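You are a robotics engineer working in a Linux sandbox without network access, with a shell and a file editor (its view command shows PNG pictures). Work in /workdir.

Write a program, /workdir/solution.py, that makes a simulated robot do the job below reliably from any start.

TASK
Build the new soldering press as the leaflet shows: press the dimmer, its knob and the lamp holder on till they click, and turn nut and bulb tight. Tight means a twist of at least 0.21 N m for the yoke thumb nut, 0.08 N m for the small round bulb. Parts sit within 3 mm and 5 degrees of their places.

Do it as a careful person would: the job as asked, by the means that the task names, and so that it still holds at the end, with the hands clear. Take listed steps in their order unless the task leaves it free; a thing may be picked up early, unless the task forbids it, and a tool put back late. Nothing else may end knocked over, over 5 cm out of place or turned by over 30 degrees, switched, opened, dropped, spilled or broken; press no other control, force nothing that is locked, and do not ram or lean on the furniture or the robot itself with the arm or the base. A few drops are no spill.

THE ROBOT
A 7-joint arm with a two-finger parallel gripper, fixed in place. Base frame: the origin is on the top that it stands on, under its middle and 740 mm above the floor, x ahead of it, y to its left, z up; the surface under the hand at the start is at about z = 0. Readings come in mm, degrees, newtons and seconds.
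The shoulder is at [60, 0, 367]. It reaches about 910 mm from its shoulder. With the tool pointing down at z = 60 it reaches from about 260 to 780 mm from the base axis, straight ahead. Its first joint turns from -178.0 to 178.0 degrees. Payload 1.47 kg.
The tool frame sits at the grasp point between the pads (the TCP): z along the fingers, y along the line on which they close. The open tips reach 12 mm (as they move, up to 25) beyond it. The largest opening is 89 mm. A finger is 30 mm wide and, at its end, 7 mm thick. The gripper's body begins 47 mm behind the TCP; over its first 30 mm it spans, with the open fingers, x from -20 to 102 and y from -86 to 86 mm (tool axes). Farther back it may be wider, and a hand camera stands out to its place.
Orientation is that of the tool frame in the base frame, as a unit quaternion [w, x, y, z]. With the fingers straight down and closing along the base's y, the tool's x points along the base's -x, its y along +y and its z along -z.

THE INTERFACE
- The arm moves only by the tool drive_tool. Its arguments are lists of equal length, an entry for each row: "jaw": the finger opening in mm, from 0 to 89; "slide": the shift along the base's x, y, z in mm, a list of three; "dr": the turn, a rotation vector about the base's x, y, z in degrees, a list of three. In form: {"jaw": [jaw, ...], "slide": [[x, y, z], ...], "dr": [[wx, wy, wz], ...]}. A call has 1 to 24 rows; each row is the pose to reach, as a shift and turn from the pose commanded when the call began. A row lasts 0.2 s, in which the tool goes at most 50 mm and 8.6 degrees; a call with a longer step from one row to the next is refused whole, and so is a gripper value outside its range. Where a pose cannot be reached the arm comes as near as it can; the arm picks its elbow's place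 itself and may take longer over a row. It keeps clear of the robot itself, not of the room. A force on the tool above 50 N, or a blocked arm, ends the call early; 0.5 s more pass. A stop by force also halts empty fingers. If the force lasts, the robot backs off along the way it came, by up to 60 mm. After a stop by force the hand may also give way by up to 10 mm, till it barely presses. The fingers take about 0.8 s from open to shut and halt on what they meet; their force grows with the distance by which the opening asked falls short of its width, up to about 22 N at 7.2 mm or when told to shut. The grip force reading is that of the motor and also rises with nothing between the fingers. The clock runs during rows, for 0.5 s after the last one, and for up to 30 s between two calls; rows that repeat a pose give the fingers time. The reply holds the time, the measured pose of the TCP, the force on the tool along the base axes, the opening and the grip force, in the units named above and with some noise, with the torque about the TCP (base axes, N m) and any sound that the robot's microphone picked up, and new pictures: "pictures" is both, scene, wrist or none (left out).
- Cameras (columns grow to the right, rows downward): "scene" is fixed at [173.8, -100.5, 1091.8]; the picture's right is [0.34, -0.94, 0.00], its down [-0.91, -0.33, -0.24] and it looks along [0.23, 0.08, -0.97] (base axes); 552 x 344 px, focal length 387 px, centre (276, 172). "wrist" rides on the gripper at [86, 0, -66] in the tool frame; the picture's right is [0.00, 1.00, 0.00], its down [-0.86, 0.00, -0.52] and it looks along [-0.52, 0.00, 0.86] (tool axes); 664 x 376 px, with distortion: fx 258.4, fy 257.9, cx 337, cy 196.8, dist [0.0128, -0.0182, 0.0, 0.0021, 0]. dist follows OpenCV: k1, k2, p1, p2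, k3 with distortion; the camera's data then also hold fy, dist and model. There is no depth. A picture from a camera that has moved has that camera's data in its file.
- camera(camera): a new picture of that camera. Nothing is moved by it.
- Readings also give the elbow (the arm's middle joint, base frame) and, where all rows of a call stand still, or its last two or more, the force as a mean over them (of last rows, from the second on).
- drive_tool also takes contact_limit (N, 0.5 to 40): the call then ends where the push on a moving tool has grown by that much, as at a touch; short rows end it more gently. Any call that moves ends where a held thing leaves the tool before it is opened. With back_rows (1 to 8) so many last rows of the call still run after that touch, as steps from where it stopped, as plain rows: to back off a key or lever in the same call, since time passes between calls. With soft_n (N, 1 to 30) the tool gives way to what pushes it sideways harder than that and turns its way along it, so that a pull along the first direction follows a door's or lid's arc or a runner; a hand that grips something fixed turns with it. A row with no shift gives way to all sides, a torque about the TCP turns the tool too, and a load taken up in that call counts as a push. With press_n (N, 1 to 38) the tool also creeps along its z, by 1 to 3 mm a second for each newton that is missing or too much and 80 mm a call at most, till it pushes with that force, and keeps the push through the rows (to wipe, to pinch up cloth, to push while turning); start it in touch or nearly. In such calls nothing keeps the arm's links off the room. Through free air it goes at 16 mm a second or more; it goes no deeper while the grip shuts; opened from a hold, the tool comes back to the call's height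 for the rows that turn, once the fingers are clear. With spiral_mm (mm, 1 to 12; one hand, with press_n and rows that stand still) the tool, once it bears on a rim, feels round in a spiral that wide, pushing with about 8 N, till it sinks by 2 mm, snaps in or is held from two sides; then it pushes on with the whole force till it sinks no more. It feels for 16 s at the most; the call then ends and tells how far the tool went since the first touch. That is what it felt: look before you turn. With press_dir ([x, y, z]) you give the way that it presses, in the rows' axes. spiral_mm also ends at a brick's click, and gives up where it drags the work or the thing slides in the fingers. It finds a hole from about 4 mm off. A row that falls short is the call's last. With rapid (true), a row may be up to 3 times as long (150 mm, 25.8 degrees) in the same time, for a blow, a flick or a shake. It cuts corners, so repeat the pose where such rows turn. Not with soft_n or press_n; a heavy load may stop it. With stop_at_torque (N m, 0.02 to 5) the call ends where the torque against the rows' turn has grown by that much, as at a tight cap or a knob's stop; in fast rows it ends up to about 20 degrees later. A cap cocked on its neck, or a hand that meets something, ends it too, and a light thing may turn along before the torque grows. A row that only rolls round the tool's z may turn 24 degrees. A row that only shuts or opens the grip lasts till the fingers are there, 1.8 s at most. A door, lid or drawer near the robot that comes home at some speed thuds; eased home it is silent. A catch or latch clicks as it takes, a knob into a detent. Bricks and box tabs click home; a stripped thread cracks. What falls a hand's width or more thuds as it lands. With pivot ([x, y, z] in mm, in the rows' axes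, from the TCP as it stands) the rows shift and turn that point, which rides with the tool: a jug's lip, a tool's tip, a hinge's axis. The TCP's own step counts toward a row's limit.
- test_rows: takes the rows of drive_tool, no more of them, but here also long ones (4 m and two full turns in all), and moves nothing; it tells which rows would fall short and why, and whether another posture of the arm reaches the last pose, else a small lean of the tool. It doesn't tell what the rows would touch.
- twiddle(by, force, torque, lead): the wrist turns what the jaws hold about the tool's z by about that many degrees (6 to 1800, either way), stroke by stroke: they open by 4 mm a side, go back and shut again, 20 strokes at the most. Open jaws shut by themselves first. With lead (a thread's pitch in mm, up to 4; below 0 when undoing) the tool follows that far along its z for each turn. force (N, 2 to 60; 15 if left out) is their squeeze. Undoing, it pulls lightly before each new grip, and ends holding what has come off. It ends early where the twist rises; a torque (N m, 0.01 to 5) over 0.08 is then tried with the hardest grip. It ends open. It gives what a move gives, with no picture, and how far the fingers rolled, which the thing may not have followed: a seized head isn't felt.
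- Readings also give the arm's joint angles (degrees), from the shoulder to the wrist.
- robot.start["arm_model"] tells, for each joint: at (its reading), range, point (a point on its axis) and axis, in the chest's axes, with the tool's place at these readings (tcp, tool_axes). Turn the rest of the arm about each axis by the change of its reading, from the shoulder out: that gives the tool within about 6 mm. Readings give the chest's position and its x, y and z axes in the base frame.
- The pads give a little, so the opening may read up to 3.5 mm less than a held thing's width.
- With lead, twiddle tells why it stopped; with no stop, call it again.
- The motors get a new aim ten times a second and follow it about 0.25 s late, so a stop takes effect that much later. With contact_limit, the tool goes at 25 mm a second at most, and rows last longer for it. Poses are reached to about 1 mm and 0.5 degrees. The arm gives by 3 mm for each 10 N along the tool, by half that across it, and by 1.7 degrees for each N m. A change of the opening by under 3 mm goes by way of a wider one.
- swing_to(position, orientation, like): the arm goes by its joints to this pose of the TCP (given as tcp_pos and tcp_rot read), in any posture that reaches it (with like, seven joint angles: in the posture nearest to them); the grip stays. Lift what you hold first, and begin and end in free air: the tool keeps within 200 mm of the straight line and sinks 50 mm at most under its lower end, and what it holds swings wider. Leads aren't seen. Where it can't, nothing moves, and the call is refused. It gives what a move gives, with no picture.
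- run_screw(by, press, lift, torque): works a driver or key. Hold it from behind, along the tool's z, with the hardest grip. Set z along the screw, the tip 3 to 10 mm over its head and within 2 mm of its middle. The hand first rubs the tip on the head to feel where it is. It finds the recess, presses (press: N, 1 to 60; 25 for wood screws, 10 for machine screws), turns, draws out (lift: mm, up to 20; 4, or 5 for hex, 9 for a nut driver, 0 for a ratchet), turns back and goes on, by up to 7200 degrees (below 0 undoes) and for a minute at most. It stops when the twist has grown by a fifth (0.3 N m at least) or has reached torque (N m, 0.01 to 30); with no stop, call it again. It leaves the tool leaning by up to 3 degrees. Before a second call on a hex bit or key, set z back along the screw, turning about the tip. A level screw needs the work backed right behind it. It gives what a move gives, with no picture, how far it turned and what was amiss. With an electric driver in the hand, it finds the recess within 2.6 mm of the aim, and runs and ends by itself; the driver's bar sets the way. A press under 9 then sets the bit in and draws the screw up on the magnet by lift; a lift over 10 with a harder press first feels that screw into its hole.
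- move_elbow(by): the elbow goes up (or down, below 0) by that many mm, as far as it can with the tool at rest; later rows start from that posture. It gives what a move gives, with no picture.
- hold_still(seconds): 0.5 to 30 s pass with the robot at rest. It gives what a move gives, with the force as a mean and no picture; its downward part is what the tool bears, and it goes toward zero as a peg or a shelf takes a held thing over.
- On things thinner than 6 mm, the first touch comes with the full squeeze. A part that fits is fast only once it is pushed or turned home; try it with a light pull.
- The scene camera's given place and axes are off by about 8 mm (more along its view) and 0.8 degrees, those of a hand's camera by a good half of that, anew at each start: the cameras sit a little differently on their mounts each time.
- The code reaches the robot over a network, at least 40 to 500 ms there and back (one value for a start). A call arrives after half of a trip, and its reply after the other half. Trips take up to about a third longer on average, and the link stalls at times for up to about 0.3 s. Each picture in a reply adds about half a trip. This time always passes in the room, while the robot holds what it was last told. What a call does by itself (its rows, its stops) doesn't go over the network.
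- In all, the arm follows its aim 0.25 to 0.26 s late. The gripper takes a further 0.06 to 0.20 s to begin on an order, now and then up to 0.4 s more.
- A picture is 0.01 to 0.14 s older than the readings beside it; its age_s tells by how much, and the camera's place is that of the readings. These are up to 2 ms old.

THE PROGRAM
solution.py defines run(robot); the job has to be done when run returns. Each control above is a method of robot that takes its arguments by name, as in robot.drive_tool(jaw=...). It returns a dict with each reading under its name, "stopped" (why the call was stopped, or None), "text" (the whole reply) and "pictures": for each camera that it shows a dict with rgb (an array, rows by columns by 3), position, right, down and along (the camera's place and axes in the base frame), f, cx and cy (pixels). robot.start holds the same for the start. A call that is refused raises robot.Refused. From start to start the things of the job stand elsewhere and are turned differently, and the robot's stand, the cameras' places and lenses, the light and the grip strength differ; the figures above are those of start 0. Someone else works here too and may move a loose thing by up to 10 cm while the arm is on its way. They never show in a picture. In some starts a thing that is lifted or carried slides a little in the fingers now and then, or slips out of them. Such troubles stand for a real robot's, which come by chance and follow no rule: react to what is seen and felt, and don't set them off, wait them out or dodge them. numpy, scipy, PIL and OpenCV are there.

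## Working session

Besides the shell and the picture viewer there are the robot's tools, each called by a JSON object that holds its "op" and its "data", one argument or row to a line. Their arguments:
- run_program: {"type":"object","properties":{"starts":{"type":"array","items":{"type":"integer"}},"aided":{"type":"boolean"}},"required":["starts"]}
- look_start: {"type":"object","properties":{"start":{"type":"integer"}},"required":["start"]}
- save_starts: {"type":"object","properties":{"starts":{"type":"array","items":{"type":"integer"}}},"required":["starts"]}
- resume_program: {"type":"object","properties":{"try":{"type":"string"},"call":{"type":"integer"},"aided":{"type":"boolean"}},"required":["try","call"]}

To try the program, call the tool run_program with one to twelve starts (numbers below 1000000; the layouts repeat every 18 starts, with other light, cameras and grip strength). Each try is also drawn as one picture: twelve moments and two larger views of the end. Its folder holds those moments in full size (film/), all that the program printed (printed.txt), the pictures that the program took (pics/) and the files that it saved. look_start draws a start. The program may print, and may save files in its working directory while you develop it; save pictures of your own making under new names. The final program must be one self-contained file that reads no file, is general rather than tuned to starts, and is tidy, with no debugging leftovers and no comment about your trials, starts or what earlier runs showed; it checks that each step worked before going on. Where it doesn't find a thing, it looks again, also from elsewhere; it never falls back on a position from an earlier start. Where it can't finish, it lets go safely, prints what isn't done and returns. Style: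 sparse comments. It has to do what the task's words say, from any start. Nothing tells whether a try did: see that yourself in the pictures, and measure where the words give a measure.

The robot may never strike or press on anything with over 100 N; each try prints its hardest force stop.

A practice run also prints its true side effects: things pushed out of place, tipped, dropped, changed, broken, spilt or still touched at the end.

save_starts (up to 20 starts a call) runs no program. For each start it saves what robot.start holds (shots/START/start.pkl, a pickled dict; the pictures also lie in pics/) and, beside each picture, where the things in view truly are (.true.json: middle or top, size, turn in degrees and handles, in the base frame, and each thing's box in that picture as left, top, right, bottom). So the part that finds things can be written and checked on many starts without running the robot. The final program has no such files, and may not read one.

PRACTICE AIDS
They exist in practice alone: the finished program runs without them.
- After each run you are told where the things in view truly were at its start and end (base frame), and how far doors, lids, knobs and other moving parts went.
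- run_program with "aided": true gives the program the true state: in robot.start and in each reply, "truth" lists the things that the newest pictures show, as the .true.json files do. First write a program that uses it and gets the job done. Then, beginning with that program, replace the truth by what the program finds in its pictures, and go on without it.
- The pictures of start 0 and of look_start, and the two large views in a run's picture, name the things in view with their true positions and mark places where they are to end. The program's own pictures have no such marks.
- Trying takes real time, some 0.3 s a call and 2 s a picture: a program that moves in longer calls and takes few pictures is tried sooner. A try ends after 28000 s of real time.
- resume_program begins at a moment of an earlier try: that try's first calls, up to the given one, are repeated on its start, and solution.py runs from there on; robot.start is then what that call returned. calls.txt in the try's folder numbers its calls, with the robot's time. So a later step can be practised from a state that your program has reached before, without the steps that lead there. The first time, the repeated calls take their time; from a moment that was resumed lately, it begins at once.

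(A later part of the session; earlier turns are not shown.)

```bash
cd /workdir; cat src/55_watch.py src/60_grasp.py
```

```text
# ---------------------------------------------------------------- looking

TABLE = block((-2000, 2000), (-2000, 2000), (-100, 0))
UNSEEN = block((-2000, 2000), (-2000, 2000), (0, 280))
FOUND = 0.6
FINE = (3, 1.5, 0.8, 0.6)


def yellow_spots(view, count=3):
    xs, ys = np.arange(0, 900, 4.0), np.arange(-700, 700, 4.0)
    grid = np.stack(np.broadcast_arrays(xs, ys[:, None], PLATE), -1)
    pixels = view.project(grid)
    r, g, b = np.moveaxis(view.sample(view.rgb, pixels).astype(np.float32) + 4, 2, 0)
    yellow = cv2.blur(np.clip(np.log(g * g / (r * b)), 0, 0.8) * (r > g) * (g > 50) * view.inside(pixels), (35, 35))
    for _ in range(count):
        j, i = np.unravel_index(yellow.argmax(), yellow.shape)
        yield grid[j, i] * (1, 1, 0)
        cv2.circle(yellow, (int(i), int(j)), 40, 0, -1)


def neighbours(base):
    """Keep-out zones round the work place: the wall, the other kits and their leaflets."""
    zones = [block((-1200, 1200), (460, 600), (0, 1500)), block((-1200, -350), (-110, 240), (0, 50)),
             block((490, 900), (-45, 115), (0, 60))]
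    for x in ((-900, -370), (385, 900)):
        zones += moved(shift(0, 248, 0) @ turn(X, 61.6), [block(x, (0, 310), (-90, 0))])
    return moved(base, zones)


class Watcher(Arm):
    """Knows where things are."""

    def __init__(self, robot):
        super().__init__(robot)
        self.lens = Lens()
        self.parts = kit()
        self.base, self.stand = Thing('base', base_shape()), Thing('stand', stand_shape())
        self.rack, self.leaflet = Thing('rack', rack_shape()), Thing('leaflet', leaflet_shape())
        self.things = {thing.name: thing for thing in
                       [self.base, self.stand, self.rack, self.leaflet] + list(self.parts.values())}
        self.zones = [UNSEEN]
        self.held = self.grasp = None
        self.width = 0.0

    def call(self, name, **arguments):
        reply = super().call(name, **arguments)
        if self.held and (self.opening < self.width - 7 or 'left the tool' in (reply['stopped'] or '')):
            part, self.held = self.held, None
            self.forget(part)
            part.lost_at = self.tool[:3, 3]
            self.resume()
            raise Dropped(f'the {part.name} slipped out of the fingers')
        return reply

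    def forget(self, part):
        for rider in self.parts.values():
            if rider.parent is part:
                rider.put(rider.pose)
        part.put(None)

    def seat(self, step):
        return self.things[step.parent].pose @ step.seat

    def screens(self, *without):
        return ROBOT + [b for thing in self.things.values() if thing not in without for b in thing.blocks]

    def obstacles(self, *without):
        return [TABLE] + self.zones + self.screens(self.held, *without)

    def hand(self):
        spheres = hand_balls(self.opening)
        if self.held:
            spheres = np.vstack([spheres, placed(inv(self.grasp), self.held.shape.balls)[0]])
        return spheres

    def go(self, T, q=None):
        self.travel(T, solve(T)[0][0] if q is None else q, self.obstacles(), self.hand())

    def snap(self):
        if self.held:
            self.held.put(self.tool @ inv(self.grasp))
        picture = self.call('camera', camera='wrist')['pictures']['wrist']
        self.lens.compare(picture['position'], self.tool)
        return View(picture, self.lens, self.tool, self.opening)

    def look(self, point, distance, lean=0.0, earlier=(), subject=None, size=15.0):
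        """A picture of the point, if any place allows it, from another side than the earlier pictures."""
        sights = [-Z] + [np.sin(np.radians(a)) * compass(b) - np.cos(np.radians(a)) * Z
                         for a in (12, 24, 36, 48, 60) for b in range(0, 360, 30)]
        marks = point + size * np.array([(0, 0, 0.3), (1, 0, 0), (-1, 0, 0), (0, 1, 0), (0, -1, 0)])
        screens, tools, costs = self.screens(subject, self.held), [], []
        for sight, far in product(sights, (1, 1.2, 1.5)):
            cost = (abs(angle_between(sight, -Z) - lean) / 15 + 4 * (far - 1)
                    + 6 * hidden(marks, point - sight * distance * far, screens).mean()
                    + sum(max(0, 50 - angle_between(sight, point - view.eye)) / 10 for view in earlier))
            for roll in (0, 35, -35, 70, -70):
                tools.append(camera_pose(point, sight, distance * far, roll))
                costs.append(cost + abs(roll) / 70)
        order = [i for i in np.argsort(costs) if tools[i][2, 2] < -0.25]
        for some in np.array_split(order, 4):
            T = np.array(tools)[some]
            q, room = solve(T)
            fine = (room > 5) & (room_for(T, q, self.obstacles(), self.hand()) > 14)
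            effort = np.array(costs)[some] + np.abs(q - self.joints).max(1) / 60
            for i in [i for i in np.argsort(effort) if fine[i]][:3]:
                try:
                    self.go(T[i], q[i])
                except Trouble:
                    if self.reading['stopped']:
                        raise
                    continue
                return [self.snap()]
        return []

    def find_base(self):
        self.raise_by(max(0, 420 - self.aim[2, 3]))
        for spot in yellow_spots(View(self.robot.start['pictures']['scene'], Lens())):
            views = []
            for lean in (0, 20):
                views += self.look(spot, 450, lean, views)
                if views:
                    chart = Chart(views, shift(spot), (200, 200), 2.5)
                    score, T = chart.search(self.base.shape, np.eye(4), range(0, 360, 3))[0]
                    if score > 0.5:
                        self.base.pose = T
                        return views
        raise Trouble('the base is not to be seen')

    def overview(self, lean=0):
        spots = ((-230, -150), (-230, 130), (30, 150), (290, 250), (290, -60), (30, -190))
        return sum((self.look(apply(self.base.pose, (x, y, 0)), 440, lean, subject=self.base) for x, y in spots), [])

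    def calibrate(self, views, widths):
        known = [thing for thing in (self.base, self.stand, self.rack) if thing.local is not None]
        poses, _ = calibrate([(thing.shape, thing.pose) for thing in known], views, self.lens, widths)
        for thing, T in zip(known, poses):
            thing.pose = shift(0, 0, -T[2, 3]) @ T
        seen = np.vstack([view.colours(self.base.shape, self.base.pose)[0] for view in views])
        self.lens.gain = (self.lens.gain * YELLOW / np.median(seen, 0)).astype(np.float32)

    def find_furniture(self, thing, views, middle, half, yaws, rise=4.0, shape=None):
        shape = shape or thing.shape
        chart = Chart(views, self.base.pose @ shift(*middle, 0), half, 3.0 if rise < 5 else 5.0, ROBOT, rise)
        fits = [fit(shape, T, views, (8, 8, 0.01, 0.01, 0.01, 3), self.screens(thing, *self.parts.values()))
                for _, T in chart.search(shape, np.eye(4), yaws, 3, 25)]
        best = max(fits, key=lambda f: f.support)
        if best.support > 0.33:
            thing.pose = best.pose
        return best.support > 0.33

    def find_stand(self, views):
        loaded = stand_shape()
        for name, place in STAND_PLACES.items():
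            if 'rod' not in name and self.parts[name].parent in (None, self.stand):
                loaded.add(self.parts[name].shape, shift(place))
        return self.find_furniture(self.stand, views, (-230, 50), (250, 290), range(-45, 46, 3), shape=loaded)

    def survey(self):
        views = self.find_base()
        for lean in (0, 18):
            views += self.overview(lean)
            self.calibrate(views, (8, 6, 4, 3, 2, 1))
            self.find_furniture(self.rack, views, (250, 60), (250, 300), range(0, 360, 3))
            if (self.find_furniture(self.leaflet, views, (0, 330), (400, 330), np.arange(-21, 22, 1.5), 268 / 12)
                    and self.find_stand(views)):
                break
        else:
            raise Trouble('the stand or the leaflet is not to be seen')
        for name, place in STAND_PLACES.items():
            self.parts[name].put(self.stand.pose @ shift(place), self.stand)
        self.calibrate(views, (2, 1))
        self.find_parts([part for part in self.parts.values() if part.local is None], views)
        self.zones = neighbours(self.base.pose)
        close = []
        for lean in (35, 35, 10):
            close += self.look(apply(self.base.pose, (0, -20, 35)), 200, lean, close, self.base)
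        self.calibrate(views + close, (3, 2, 1, 0.7, 0.7))
        return views + close

    def find_again(self, thing):
        """Looks for the base, the stand or the rack round its last place."""
        views = []
        for lean in (0, 22):
            views += self.look(thing.pose[:3, 3], 450, lean, views, thing)
        if thing is self.stand:
            return self.find_stand(views)
        middle = apply(inv(self.base.pose), thing.pose[:3, 3])[:2]
        return self.find_furniture(thing, views, middle, (260, 260), range(0, 360, 3))

    def refit(self, thing, views):
        """Follows small shifts of a thing; tells whether the pictures leave no doubt that it has stayed."""
        slack = (1.5, 1.5, 0.1, 0.05, 0.05, 0.5) if thing is self.base else (0.5, 0.5, 0.3, 0.3, 0.3, 1)
        found = fit(thing.shape, thing.pose, views, slack, self.screens(thing), pivot=thing.pose[:3, 3], widths=FINE)
        note('refit', thing.name, '%.2f n %d' % (found.support, found.count), (inv(thing.pose) @ found.pose)[:3, 3], rotvec(inv(thing.pose) @ found.pose))
        if found.support > 0.3 and found.count > 25:
            thing.pose = found.pose
        return found.support > 0.3 or found.count < 100

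    def haunts(self, part):
        """Holes, pegs and seats that may hold the part, with the heights at which it can rest there."""
        step, found = STEPS[part.name], []
        if part.name in STAND_PLACES:
            depth = {'iron': 100, 'rod': 32}.get(part.name.split()[-1], 12)
            found.append((self.stand.pose @ shift(STAND_PLACES[part.name]), [depth, 0]))
        if part.name in RACK_PLACES and self.rack.local is not None:
            found += [(self.rack.pose @ turn(Z, yaw) @ shift(RACK_PLACES[part.name]), [25, 0]) for yaw in (0, 180)]
        if step.parent == 'base' or self.things[step.parent].parent not in (None, self.stand):
            found.append((self.seat(step), step.rims + [0]))
        return found

    def sunk(self, part, T):
        """How far the part, at this pose, has to go up to be out of such a place."""
        depths = [heights[0] - H[2, 3] for place, heights in self.haunts(part) for H in [inv(place) @ T]
                  if np.hypot(*H[:2, 3]) < 6 and H[2, 3] > -6 and H[2, 2] > 0.975]
        return max([0] + depths)

    def judge(self, part, T, views, slack=(4, 4, 2, 3, 3, 8), widths=FINE):
        """The part fitted from this start, with a score for how well edges and colours agree."""
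        screens = self.screens(part)
        found = fit(part.shape, T, views, slack, screens, widths=widths)
        likely = found.support * min(1, found.count / 50) + 0.5 * colour_match(part.shape, found.pose, views, screens)
        found.score = likely / part.shape.cover
        if not self.sunk(part, found.pose):
            overlap = -clearance(placed(found.pose, part.shape.balls), screens + [TABLE])[0]
            found.score -= 0.05 * np.clip(overlap - 3, 0, 10)
        return found

    def find_parts(self, parts, views, middle=None, half=(400, 400), fallen=False):
        """Searches the views for the parts; those that are not there are forgotten."""
        area = self.base.pose.copy()
        area[:3, 3] = apply(area, (50, 40, 0)) if middle is None else middle * (1, 1, 0)
        tall = ROBOT + self.leaflet.blocks + self.base.blocks[-2:]
        chart = Chart(views, area, half, 2.0 if max(half) > 200 else 1.5, tall)
        starts = {}
        for part in parts:
            step = np.degrees(12 / np.linalg.norm(np.diff(part.shape.bounds, axis=0)))
            rests = part.rests if fallen or part.name in RACK_PLACES else part.rests[:1]
            hits = [hit for rest in rests for floor in (0, PLATE, 30)[:3 if fallen else 1]
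                    for hit in chart.search(part.shape, shift(floor * Z) @ rest, part.yaws(rest, step), 3)]
            starts[part] = [T for _, T in sorted(hits, key=lambda hit: -hit[0])[:12 if fallen else 7]]
            if fallen or part.name in RACK_PLACES:
                starts[part] += [T @ shift(h * Z) for T, heights in self.haunts(part) for h in heights]
            self.forget(part)
        for _ in range(min(2, len(parts))):
            for part in parts:
                best = max((self.judge(part, T, views) for T in starts[part]), key=lambda f: f.score)
                part.put(best.pose if best.score > FOUND else None)
                part.score = best.score
        note('found', *['%s %.2f' % (p.name, p.score) for p in parts])

    def look_at(self, part, lean, earlier):
        size = np.diff(part.shape.bounds, axis=0)[0]
        return self.look(part.middle, 150 + 0.7 * size.max(), lean, earlier, part, size.min() / 2)

    def close_up(self, part):
        """Two near pictures of the part, which is fitted anew if it is there."""
        views = []
        for lean in (40, 40) if part.middle[2] > 80 else (15, 35):
            views += self.look_at(part, lean, views)
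        starts = [part.pose] + [shift(6 * d) @ part.pose for d in (X, -X, Y, -Y)]
        best = max((self.judge(part, T, views) for T in starts), key=lambda f: f.score)
        note('close', part.name, len(views), 'score %.2f support %.2f n %d' % (best.score, best.support, best.count), gap(best.pose, part.pose), best.pose[2, 2:])
        if best.score < FOUND:
            return None
        part.pose = part.levelled(best.pose)
        return views

    def locate(self, part):
        """Finds the part: where it was last seen, then round that place, then all over the bench."""
        for attempt in range(6):
            if part.local is not None:
                views = self.close_up(part)
                if not views and part.parent is self.stand and self.find_again(self.stand):
                    views = self.close_up(part)
                if views:
                    return views
                part.lost_at = part.middle
                self.forget(part)
            if part.lost_at is not None and attempt < 2:
                views = []
                for lean in (0, 25, 25):
                    views += self.look(part.lost_at * (1, 1, 0), 360, lean, views)
                self.find_parts([part], views, part.lost_at, (170, 170), fallen=True)
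            else:
                self.find_parts([part], self.overview(14 * (attempt % 3)), fallen=True)
            part.lost_at = None
        raise Trouble(f'the {part.name} is not to be seen')
# ---------------------------------------------------------------- choosing grasps

PAD, SLACK, BACK, HOVER = 34.0, 11.0, 45.0, 14.0


def open_and_shut(width):
    """The hand's spheres round a part of this width; all but the fingers' get a margin."""
    spheres = np.vstack([hand_balls(width + SLACK), hand_balls(width)])
    spheres[:, 3] += np.interp(spheres[:, 2], (-60, -10), (4, 0))
    return np.unique(spheres, axis=0)


class Grasps:
    """Tool poses in the part's frame, with the widths that they close on and how poorly they hold."""

    def __init__(self, poses, widths, costs):
        self.poses, self.widths, self.costs = np.array(poses), np.array(widths), np.array(costs)

    @classmethod
    def on(cls, part):
        found = []
        weight = np.average(part.shape.balls[:, :3], 0, part.shape.balls[:, 3] ** 3)
        for axis, width, centre, half in part.grips:
            across, tip, half = np.cross(Z, axis), tip_reach(width), np.array(half, float)
            face = centre + np.array([(a, a, b) for a, b in product(np.linspace(-1, 1, 11), repeat=2)]) * half
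            along = np.eye(3)[half.argmax()] * half.max()
            anchors = centre + np.outer((-0.55, 0, 0.55) if half.max() > 21 else [0], along)
            hand = hand_balls(width + SLACK)
            hand = np.vstack([hand - (0, 0, back, 0) for back in (0, 15, 30)])
            for pitch, side in product(range(-170, 181, 10), (1, -1) if part.turns == 1 else [1]):
                z = np.sin(np.radians(pitch)) * across - np.cos(np.radians(pitch)) * Z
                for anchor, bite in product(anchors, (-6, -2, 1, 4, 8, 13, 19)):
                    G = frame(np.cross(side * axis, z), side * axis, z, anchor - z * (tip - bite))
                    p = apply(inv(G), face)
                    p = p[(np.abs(p[:, 0]) < 15) & (p[:, 2] < tip) & (p[:, 2] > tip - PAD)]
                    if len(p) > 10 and tip - p[:, 2].min() > 6:
                        lever = np.linalg.norm(np.cross(apply(G, p.mean(0)) - weight, Z))
                        cost = (8 / (np.linalg.norm(p[:, ::2].std(0)) + 2) + max(0, 13 - tip + p[:, 2].min()) / 4
                                + abs(p[:, 0].mean()) / 8 + lever / 25)
                        if clearance(placed(G, hand), part.shape.blocks)[0] > 2.5:
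                            found.append((G, width, cost))
        return cls(*zip(*found))


def strain(T, hand, blocks, rise):
    """What speaks against these tool poses, for a part that comes or goes straight up and a hand that
    comes or goes along its fingers."""
    cost = (np.degrees(np.arccos(np.clip(-T[:, 2, 2], -1, 1))) / 40) ** 2 + 4 * np.abs(T[:, 2, 1])
    live = np.flatnonzero((T[:, 2, 2] < 0.05) & (np.abs(T[:, 2, 1]) < 0.55))
    least = np.full(len(T), 60.0)
    stations = [(0, 0), (rise, 0), (0, BACK), (0, 15)] + [(up, 0) for up in np.arange(18, rise - 5, 18)]
    for up, back in stations:
        P = shift(up * Z) @ T[live] @ shift(-back * Z)
        least[live] = np.minimum(least[live], clearance(placed(P, hand), blocks))
        live = live[least[live] > 1.2]
    seed, spare = None, np.full(len(T), 99.0)
    for up, back in stations[:3]:
        if len(live):
            q, room = solve(shift(up * Z) @ T[live] @ shift(-back * Z), seed, 12 if seed is None else 7)
            spare[live] = np.minimum(spare[live], room)
            fine = (room > 2) & (clearance(arm_balls(q), blocks) > 10)
            live, seed = live[fine], q[fine]
    total = np.full(len(T), np.inf)
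    if len(live):
        cost[live] += 2 * (solve(shift((rise + 70) * Z) @ T[live], seed, 8)[1] < 0)
    total[live] = (cost + 2.5 * np.exp(-least / 4) + 1.5 * np.exp(-spare / 10))[live]
    return total


def rate(poses, grasps, blocks, rise, wanted=True):
    """The strain for each pose of the part with each grasp."""
    costs = np.full((len(poses), len(grasps.poses)), np.inf)
    for width in np.unique(grasps.widths):
        some = np.flatnonzero((grasps.widths == width) & wanted)
        T = (np.array(poses)[:, None] @ grasps.poses[some]).reshape(-1, 4, 4)
        costs[:, some] = strain(T, open_and_shut(width), blocks, rise).reshape(len(poses), -1)
    return costs


def ways_round(part, T):
    """The poses that look the same as this one; a round part that lies is taken from its sides only."""
    poses = T @ part.spins
    return poses if part.turns else poses[np.abs(poses[:, 2, 0]) < 0.55]


Hold = namedtuple('Hold', 'pose grasp width')


class Planner(Watcher):
    """Chooses how to take a part, and whether to set it down on the way for another grasp."""

    def __init__(self, robot):
        super().__init__(robot)
        self.grasps = {}
        self.tried = []

    def grasps_on(self, part):
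        if part.shape not in self.grasps:
            self.grasps[part.shape] = Grasps.on(part)
        return self.grasps[part.shape]

    def lift(self, part):
        """How far the part has to go straight up to come free."""
        return max(20, self.sunk(part, part.pose) + 10)

    def rate_seat(self, step, grasps, wanted=True):
        """For each grasp the least strain at the seat, and the part's pose when it is let go."""
        part, seat = self.parts[step.part], self.seat(step)
        blocks = self.obstacles(part)
        best, where = np.full(len(grasps.poses), np.inf), np.zeros((len(grasps.poses), 4, 4))
        entry = seat @ shift(step.rims[0] * Z)
        eyes = ((shift(HOVER * Z) @ entry @ part.spins)[:, None] @ grasps.poses @ CAMERA)[..., :3, 3]
        blind = hidden(eyes.reshape(-1, 3), entry[:3, 3] + Z, moved(np.eye(4), self.base.blocks[-2:-1], 5))
        blind = 1.5 * blind.reshape(eyes.shape[:2])
        for drop in (0, 15, 30, 50, 75, 110) if step.slides else [0]:
            poses = seat @ shift(drop * Z) @ part.spins
            costs = rate(poses, grasps, blocks, step.rims[0] - drop + HOVER, wanted & (best > drop / 8 + 1.5))
            costs += drop / 8 + blind
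            better = costs.min(0) < best
            best[better], where[better] = costs.min(0)[better], poses[costs.argmin(0)[better]]
        return best, where

    def free_spot(self, part):
        grid = np.array([(x, y, 0) for x in range(-300, 301, 15) for y in range(-300, 216, 15)], float)
        spots = apply(self.base.pose, grid)
        probes = np.column_stack([spots + 12 * Z, np.full(len(spots), 60.0)])[:, None]
        tall = probes + (0, 0, 90, 30)
        blocks = self.zones + self.screens(part)
        room = np.minimum(clearance(probes, blocks), 25) + 0.5 * np.minimum(clearance(tall, blocks), 25)
        seam = np.abs(grid[:, 1] + 110) < 30
        reach = np.abs(np.linalg.norm(spots - SHOULDER * (1, 1, 0), axis=1) - 400)
        return spots[(room - 0.15 * reach - 10 * seam).argmax()]

    def stages(self, part, grasps, wanted=True):
        """Ways to set the part down on free bench: the poses that look alike, and their strains."""
        spot, blocks, found = shift(self.free_spot(part)), self.obstacles(part), []
        for rest in part.rests[:3 if part.turns else 2]:
            for yaw in part.yaws(rest, 45):
                poses = ways_round(part, spot @ turn(Z, yaw) @ rest)
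                found.append((poses, rate(poses, grasps, blocks, 20, wanted) + 3 + 3 * (rest[2, 2] < 0.99)))
        return found

    def staleness(self, T):
        """A cost for tool poses like those that were tried before, since a part is taken again after a failure."""
        weights = np.array([2, 2, 2, 1 / 12])
        return sum(2 * np.exp(-(((T - old) * weights) ** 2).sum((-2, -1))) for old in self.tried)

    def plan(self, step):
        """How to take the part, and where to set it down first if that grasp does not do for its seat."""
        part = self.parts[step.part]
        grasps, poses = self.grasps_on(part), ways_round(part, part.pose)
        slant = np.degrees(np.arccos(np.clip(-grasps.poses[:, 2, 2], -1, 1)))
        for most in (15, 65, 181):
            taking = rate(poses, grasps, self.obstacles(part), self.lift(part), slant < most) + grasps.costs
            taking += self.staleness(poses[:, None] @ grasps.poses)
            ahead = self.rate_seat(step, grasps, np.isfinite(taking.min(0)))[0]
            if (taking + ahead).min() < 4 + most / 16:
                break
        stage = [None] * len(ahead)
        if (taking + ahead).min() > 11:
            ahead, stages = self.rate_seat(step, grasps)[0], self.stages(part, grasps)
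            for _ in range(2):
                rest_costs = [(costs + grasps.costs + ahead).min() for _, costs in stages]
                for (places, costs), onward in zip(stages, rest_costs):
                    for g in np.flatnonzero(costs.min(0) + onward < ahead):
                        ahead[g], stage[g] = costs[:, g].min() + onward, places[costs[:, g].argmin()]
        k, g = np.unravel_index((taking + ahead).argmin(), taking.shape)
        if not np.isfinite(taking[k, g] + ahead[g]):
            raise Trouble(f'no grasp fits the {part.name}')
        note('plan', part.name, 'slant %.0f hold %.1f take %.1f ahead %.1f' % (slant[g], grasps.costs[g], taking[k, g] - grasps.costs[g], ahead[g]), 'stage' if stage[g] is not None else '', grasps.poses[g][:3, 3])
        self.tried.append(poses[k] @ grasps.poses[g])
        return Hold(poses[k], grasps.poses[g], grasps.widths[g]), stage[g]
```

```bash
cd /workdir; cat dev/wrap.py dev/skip.py dev/build.py dev/lib.py dev/show.sh dev/sub.py
```

```text
# ---- dev logging
import pickle as _pickle, time as _time, traceback as _tb, os as _os
np.set_printoptions(precision=1, suppress=True, linewidth=250)
_L = None
_marks = []
RESUME = None
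def note(*a):
    def f(x):
        if isinstance(x, (float, np.floating)): return '%.1f' % x
        if isinstance(x, tuple): return '(' + ' '.join(f(y) for y in x) + ')'
        if isinstance(x, np.ndarray): return '[' + ' '.join('%.1f' % y for y in x.ravel()) + ']'
        return str(x)
    print('%d/%.0fs' % (len(_L.log) - 1, _L.t), *[f(x) for x in a])
def keep(kind, **kw):
    _marks.append(dict(kind=kind, call=len(_L.log) - 1, **kw))
def _state(b):
    return dict(pairs=list(b.lens.pairs[:40]), drift=b.lens.drift, mount=b.lens.mount, gain=b.lens.gain, zones=b.zones, aim=b.aim, jaw=b.jaw, done=set(b.done), width=b.width, snaps=b.snaps, pops=b.pops, lost={n: p.lost_at for n, p in b.parts.items()},
                held=b.held and b.held.name, grasp=b.grasp,
                things={n: (t.parent and t.parent.name, t.local) for n, t in b.things.items()})
class _Guard(BaseException): pass
STEP_LIMIT, RUN_LIMIT = 900, 3000
_t0 = [None, None]
def checkpoint(b, name):
    if _t0[1] != name: _t0[:] = _L.t, name
    note('=====', name); keep('state', name=name, state=_state(b)); _dump()
def _dump():
    _pickle.dump(_marks, open('marks.pkl', 'wb'))
def restore(b):
    global _B
    _B = b
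    if RESUME is None: return False
    s = _pickle.loads(RESUME)
    b.lens.mount, b.lens.gain, b.zones, b.aim, b.jaw, b.done, b.width, b.grasp = (s[k] for k in ('mount', 'gain', 'zones', 'aim', 'jaw', 'done', 'width', 'grasp'))
    b.lens.pairs, b.lens.drift = s['pairs'], s['drift']
    b.held = b.things.get(s['held']); b.done = set(b.done); b.snaps, b.pops = s['snaps'], s['pops']
    for n, p in s.get('lost', {}).items(): b.parts[n].lost_at = p
    for n, (p, T) in s['things'].items(): b.things[n].parent, b.things[n].local = b.things.get(p), T
    return True
class _Logger:
    def __init__(s, robot):
        s._r = robot; s.Refused = robot.Refused; s.start = robot.start; s.log = [('start', {}, s._slim(robot.start))]; s.t = s.t0 = robot.start.get('t', 0)
    def _slim(s, r):
        r = dict(r)
        if r.get('pictures'):
            r['pictures'] = {k: dict(p, rgb=cv2.imencode('.png', p['rgb'])[1]) for k, p in r['pictures'].items()}
        return r
    def __getattr__(s, name):
        def f(**kw):
            if _t0[0] is not None and (s.t - _t0[0] > STEP_LIMIT or s.t - s.t0 > RUN_LIMIT): raise _Guard('TIME GUARD')
            try: r = getattr(s._r, name)(**kw)
            except s.Refused as e:
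                s.log.append((name, kw, str(e))); raise
            s.t = r.get('t', s.t)
            s.log.append((name, kw, s._slim(r)))
            if r.get('heard'): note('HEARD', r['heard'], 'in', name)
            if r.get('stopped') and 'changed by as much' not in r['stopped']: note('STOP', r['stopped'][:90])
            if name == 'camera': keep('picture', state=_state(_B))
            return r
        return f
_run = run
def run(robot):
    global _L
    L = _L = _Logger(robot); t = _time.time(); c = _time.process_time()
    import sys, io
    out, sys.stdout = sys.stdout, open('notes.txt', 'w', buffering=1)
    try: _run(L)
    except (Exception, _Guard): print(_tb.format_exc())
    finally:
        sys.stdout.close(); sys.stdout = out
        _dump(); _pickle.dump(L.log, open('log.pkl', 'wb')); print('wall %.0f cpu %.0f calls %d' % (_time.time() - t, _time.process_time() - c, len(L.log)))
        print(open('notes.txt').read()[-100:])
SKIP = globals().get("SKIP", [])
def _build(self):
    for name, step in STEPS.items():
        if name in SKIP or name in self.done: continue
        for attempt in range(3):
            checkpoint(self, name)
            try:
                self.assemble(step); break
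            except Trouble as trouble:
                print(f'TROUBLE {name}: {trouble}')
                with suppress(Trouble): self.recover(trouble)
            except _Guard:
                if _L.t - _L.t0 > RUN_LIMIT: raise
                print('TROUBLE step time guard', name); _t0[0] = _L.t
                with suppress(Trouble):
                    if self.held: self.put_aside()
                    else: self.set_jaw(self.width + SLACK); self.back_off()
                self.snaps = self.pops + 3
                break
    self.review()
Builder.build = _build
"""build.py [final] | [resume RUN START STEP] [extra dev file ...]"""
import sys,glob,pickle,re,ast
args=sys.argv[1:]; files=sorted(glob.glob('/workdir/src/*.py')); tail=''
if args[:1]==['resume']:
    marks=pickle.load(open('/workdir/runs/%03d_start%s/marks.pkl'%(int(args[1]),args[2]),'rb'))
    m=[m for m in marks if (m['kind']=='state' and m['name']==args[3]) or str(m['call'])==args[3]][0]
    tail='RESUME = %r\n'%pickle.dumps(m['state']); print('resume at call',m['call']); args=args[4:]
final='final' in args
extra=[f'/workdir/dev/{a}.py' for a in args if a!='final']+([] if final else ['/workdir/dev/wrap.py'])
text='\n\n\n'.join(open(f).read().strip('\n') for f in files+extra)+'\n'+tail
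if final:
    text=''.join(l for l in text.splitlines(True) if not l.lstrip().startswith(('note(','checkpoint(','keep('))).replace('restore(builder) or ','')
open('/workdir/solution.py','w').write(text); compile(text,'solution.py','exec'); print(len(text.splitlines()),'lines')
import sys,glob,pickle,time,json,os
for _f in sorted(glob.glob('/workdir/src/*.py')): exec(compile(open(_f).read(),_f,'exec'))
np.set_printoptions(precision=2,suppress=True,linewidth=170)
def rundir(run): return '/workdir/runs/%03d_start%d'%run
def load_log(run):
    log=pickle.load(open(rundir(run)+'/log.pkl','rb'))
    for n,kw,r in log:
        if isinstance(r,dict):
            for p in (r.get('pictures') or {}).values(): p['rgb']=cv2.imdecode(p['rgb'],-1)
    return log
def log_views(log,mount):
    out=[]; last=None
    for i,(n,kw,r) in enumerate(log):
        if not isinstance(r,dict): continue
        if 'tcp_pos' in r: last=r
        if 'wrist' in (r.get('pictures') or {}):
            v=View(r['pictures']['wrist'],mount,tool_pose(last),last['opening']); v.call=i; out.append(v)
    return out
def gam(im,g=.7): return (255*(im/255.)**g).astype(np.uint8)
def draw(view,items,size=400,screens=(),span=None,text=None,centre=None):
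    P=[view.visible(s,T,screens)[0] for s,T in items]; U=view.project(np.vstack(P))
    if not len(U) and centre is None: return np.zeros((size,size,3),np.uint8)
    c=(U.max(0)+U.min(0))/2 if centre is None else view.project(centre); k=size/(span or ((U.max(0)-U.min(0)).max()+16))
    M=np.array([[k,0,size/2-k*c[0]],[0,k,size/2-k*c[1]]])
    im=cv2.warpAffine(gam(view.rgb),M,(size,size),flags=cv2.INTER_CUBIC)
    for u in U@M[:,:2].T+M[:,2]: cv2.circle(im,tuple(int(a*8) for a in u),7,(0,255,255),-1,cv2.LINE_AA,3)
    if text: cv2.putText(im,text,(3,14),0,.45,(255,255,0),1)
    return im
def overlay(view,items,text=None,k=1):
    im=cv2.resize(gam(view.rgb),None,fx=k,fy=k,interpolation=cv2.INTER_CUBIC)
    for s,T in items:
        for u in view.project(view.visible(s,T)[0]): cv2.circle(im,tuple(int(((a+.5)*k-.5)*8) for a in u),5,(0,255,255),-1,cv2.LINE_AA,3)
    if text: cv2.putText(im,text,(5,20),0,.7,(255,255,0),2)
    return im
def sheet(ims,name='v/a.png',n=4):
    ims=list(ims)
    while len(ims)%n: ims.append(ims[0]*0)
    cv2.imwrite('/workdir/'+name,np.vstack([np.hstack(ims[k:k+n]) for k in range(0,len(ims),n)])[:,:,::-1])
SURVEYS=[(8,s) for s in range(11)]+[(9,12),(9,14),(9,17)]
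def survey(run):
    log=load_log(run); B,mount=pickle.load(open(rundir(run)+'/cal.pkl','rb'))
    lens=Lens(); lens.mount=mount; V=log_views(log,lens)[1:]; truth={}; lens.gain=(YELLOW/np.median(np.vstack([v.colours(base_shape(),B)[0] for v in V]),0)).astype(np.float32)
    for n,kw,r in log:
        if isinstance(r,dict):
            for t in r.get('truth') or []:
                truth.setdefault((t['name'],round(t['centre'][0]/8),round(t['centre'][1]/8)),t)
    return V,B,list(truth.values())
def mosaic(V,T,xr,yr,z=0,cell=2,grid=100,screens=()):
    g=np.stack(np.broadcast_arrays(np.arange(*xr,cell),np.arange(yr[1],yr[0],-cell)[:,None],float(z)),-1); P=apply(T,g)
    acc=0;W=1e-9
    for v in V:
        u=v.project(P).astype(np.float32); w=cv2.remap(v.open_sight(screens),u,None,1)*np.maximum(unit(v.eye-P)[...,2],0)**30
        acc=acc+v.sample(v.rgb,u)*w[...,None]; W=W+w
    im=gam(acc/W[...,None])
    for x in range(-1000,1001,grid):
        i=int((x-xr[0])/cell); j=int((yr[1]-x)/cell)
        cv2.line(im,(i,0),(i,8),(0,0,255)); cv2.putText(im,str(x),(i-10,20),0,.35,(0,0,255)); cv2.line(im,(0,j),(8,j),(0,0,255)); cv2.putText(im,str(x),(10,j+4),0,.35,(0,0,255))
        for y in range(-1000,1001,grid): cv2.circle(im,(i,int((yr[1]-y)/cell)),1,(0,0,255),-1)
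    return im
NAMES={'pegged anvil':'anvil','plug nest':'nest','dimmer unit':'dimmer','heat knob':'knob','yoke thumb nut':'nut','pine carriage':'carriage','top yoke':'yoke','heat guard':'guard','plug-in lamp holder':'holder','small round bulb':'bulb','guide rod':'rod','nylon spacer':'spacer','return spring':'spring','press iron':'iron'}
def truth_pose(t):
    n=NAMES[t['name']]
    return shift(t['centre'])@turn(Z,t['yaw'])@shift(0,{'carriage':28,'yoke':-23.5}.get(n,0),-t['size'][2]/2)
exec('def fitdims'+open('/workdir/dev/measure.py').read().split('def fitdims')[1])
def side(v,T,w,z0,z1,k=4,step=10):
    P,axis=T[:3,3],T[:3,2]
    d=unit(P+axis*(z0+z1)/2-v.eye); u=unit(np.cross(d,axis))
    g=np.stack(np.meshgrid(np.arange(-w,w,1/k),np.arange(z1,z0,-1/k)),-1); Q=P+g[...,:1]*u+g[...,1:]*axis
    im=gam(v.sample(v.rgb,v.project(Q)),.6)
    for z in range(int(np.ceil(z0/step))*step,int(z1),step):
        y=int((z1-z)*k); cv2.line(im,(0,y),(8,y),(0,255,255),1); cv2.putText(im,str(z),(10,y+4),0,.35,(0,255,255),1)
    for x in range(-20,21,5): cv2.line(im,(int((x+w)*k),0),(int((x+w)*k),12 if x%10==0 else 6),(0,255,255),1)
    return im
def note(*a): pass
def keep(*a,**k): pass
class FakeRobot:
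    start=dict(tcp_rot=[0,0,1,0],tcp_pos=[400,0,300],ft_force=[0,0,0])
class Run:
    """A logged run: r.view(call), r.world(call) -> Builder as it was when that picture was taken."""
    def __init__(s,n,start):
        s.log=load_log((n,start)); s.marks=pickle.load(open(rundir((n,start))+'/marks.pkl','rb')); s.start=start
        s.states={m['call']:m['state'] for m in s.marks if m['kind']=='picture'}
        s.lens=Lens(); last=s.states[max(s.states)]; s.lens.mount,s.lens.gain=last['mount'],last['gain']
        s.views={v.call:v for v in log_views(s.log,s.lens)}
        for v in s.views.values(): s.lens.compare(v.given[:3,3],v.tool)
        s.fix=np.eye(4) if 'drift' in last else s.lens.drift
    def world(s,call):
        st=s.states[min(c for c in s.states if c>=call)] if call<=max(s.states) else s.states[max(s.states)]; b=Builder(FakeRobot); b.lens=s.lens
        b.zones,b.aim,b.jaw,b.done,b.width,b.grasp=(st[k] for k in('zones','aim','jaw','done','width','grasp')); b.held=b.things.get(st['held'])
        for n,(p,T) in st['things'].items(): b.things[n].parent,b.things[n].local=b.things.get(p),(T if p or T is None else s.fix@T)
        b.reading=[r for n,k,r in s.log[:call+1] if isinstance(r,dict) and 'tcp_pos' in r][-1]
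        return b
    def truth(s,call,name):
        return [t for t in s.log[call][2].get('truth') or [] if NAMES.get(t['name'])==name.split()[-1]]
    def calls(s,a,b):
        for i in range(a,b):
            n,kw,r=s.log[i]
            k={x:(y if x not in('slide','dr','jaw') else np.round(y[-1],1)) for x,y in kw.items()}
            if not isinstance(r,dict): print(i,n,k,r); continue
            if 'tcp_pos' not in r: print(i,n); continue
            print(i,n,len(kw.get('jaw',[])),*['%s=%s'%x for x in k.items() if x[0] not in('position','orientation','like')],'->',r['t'],r['tcp_pos'],r.get('mean force') or r['ft_force'],r['opening'],r.get('heard',''),(r['stopped'] or '')[:40])
#!/bin/bash
# show.sh RUN START [grep -v pattern]
sed -E "s/[\"']stopped in row [0-9]*: the force on the tool changed[^]]*/TOUCH/; s/'mean force: [^']*',? ?//; s/stopped in row [0-9]*: //; s/; the commanded pose is now the measured one//; s/the tool went since the first touch/went/; s/np.float64//g" runs/$(printf %03d $1)_start$2/notes.txt | grep -v "${3:-XXXX}" | cut -c1-${4:-190}
def sub(path, *pairs):
    path='/workdir/'+path; s=open(path).read()
    for a,b in pairs:
        assert s.count(a)==1,(path,a,s.count(a))
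        s=s.replace(a,b)
    open(path,'w').write(s)
def cut(path,a,b,new):
    path='/workdir/'+path; s=open(path).read(); i=s.index(a); j=s.index(b,i) if b else len(s)
    open(path,'w').write(s[:i]+new+s[j:])
```

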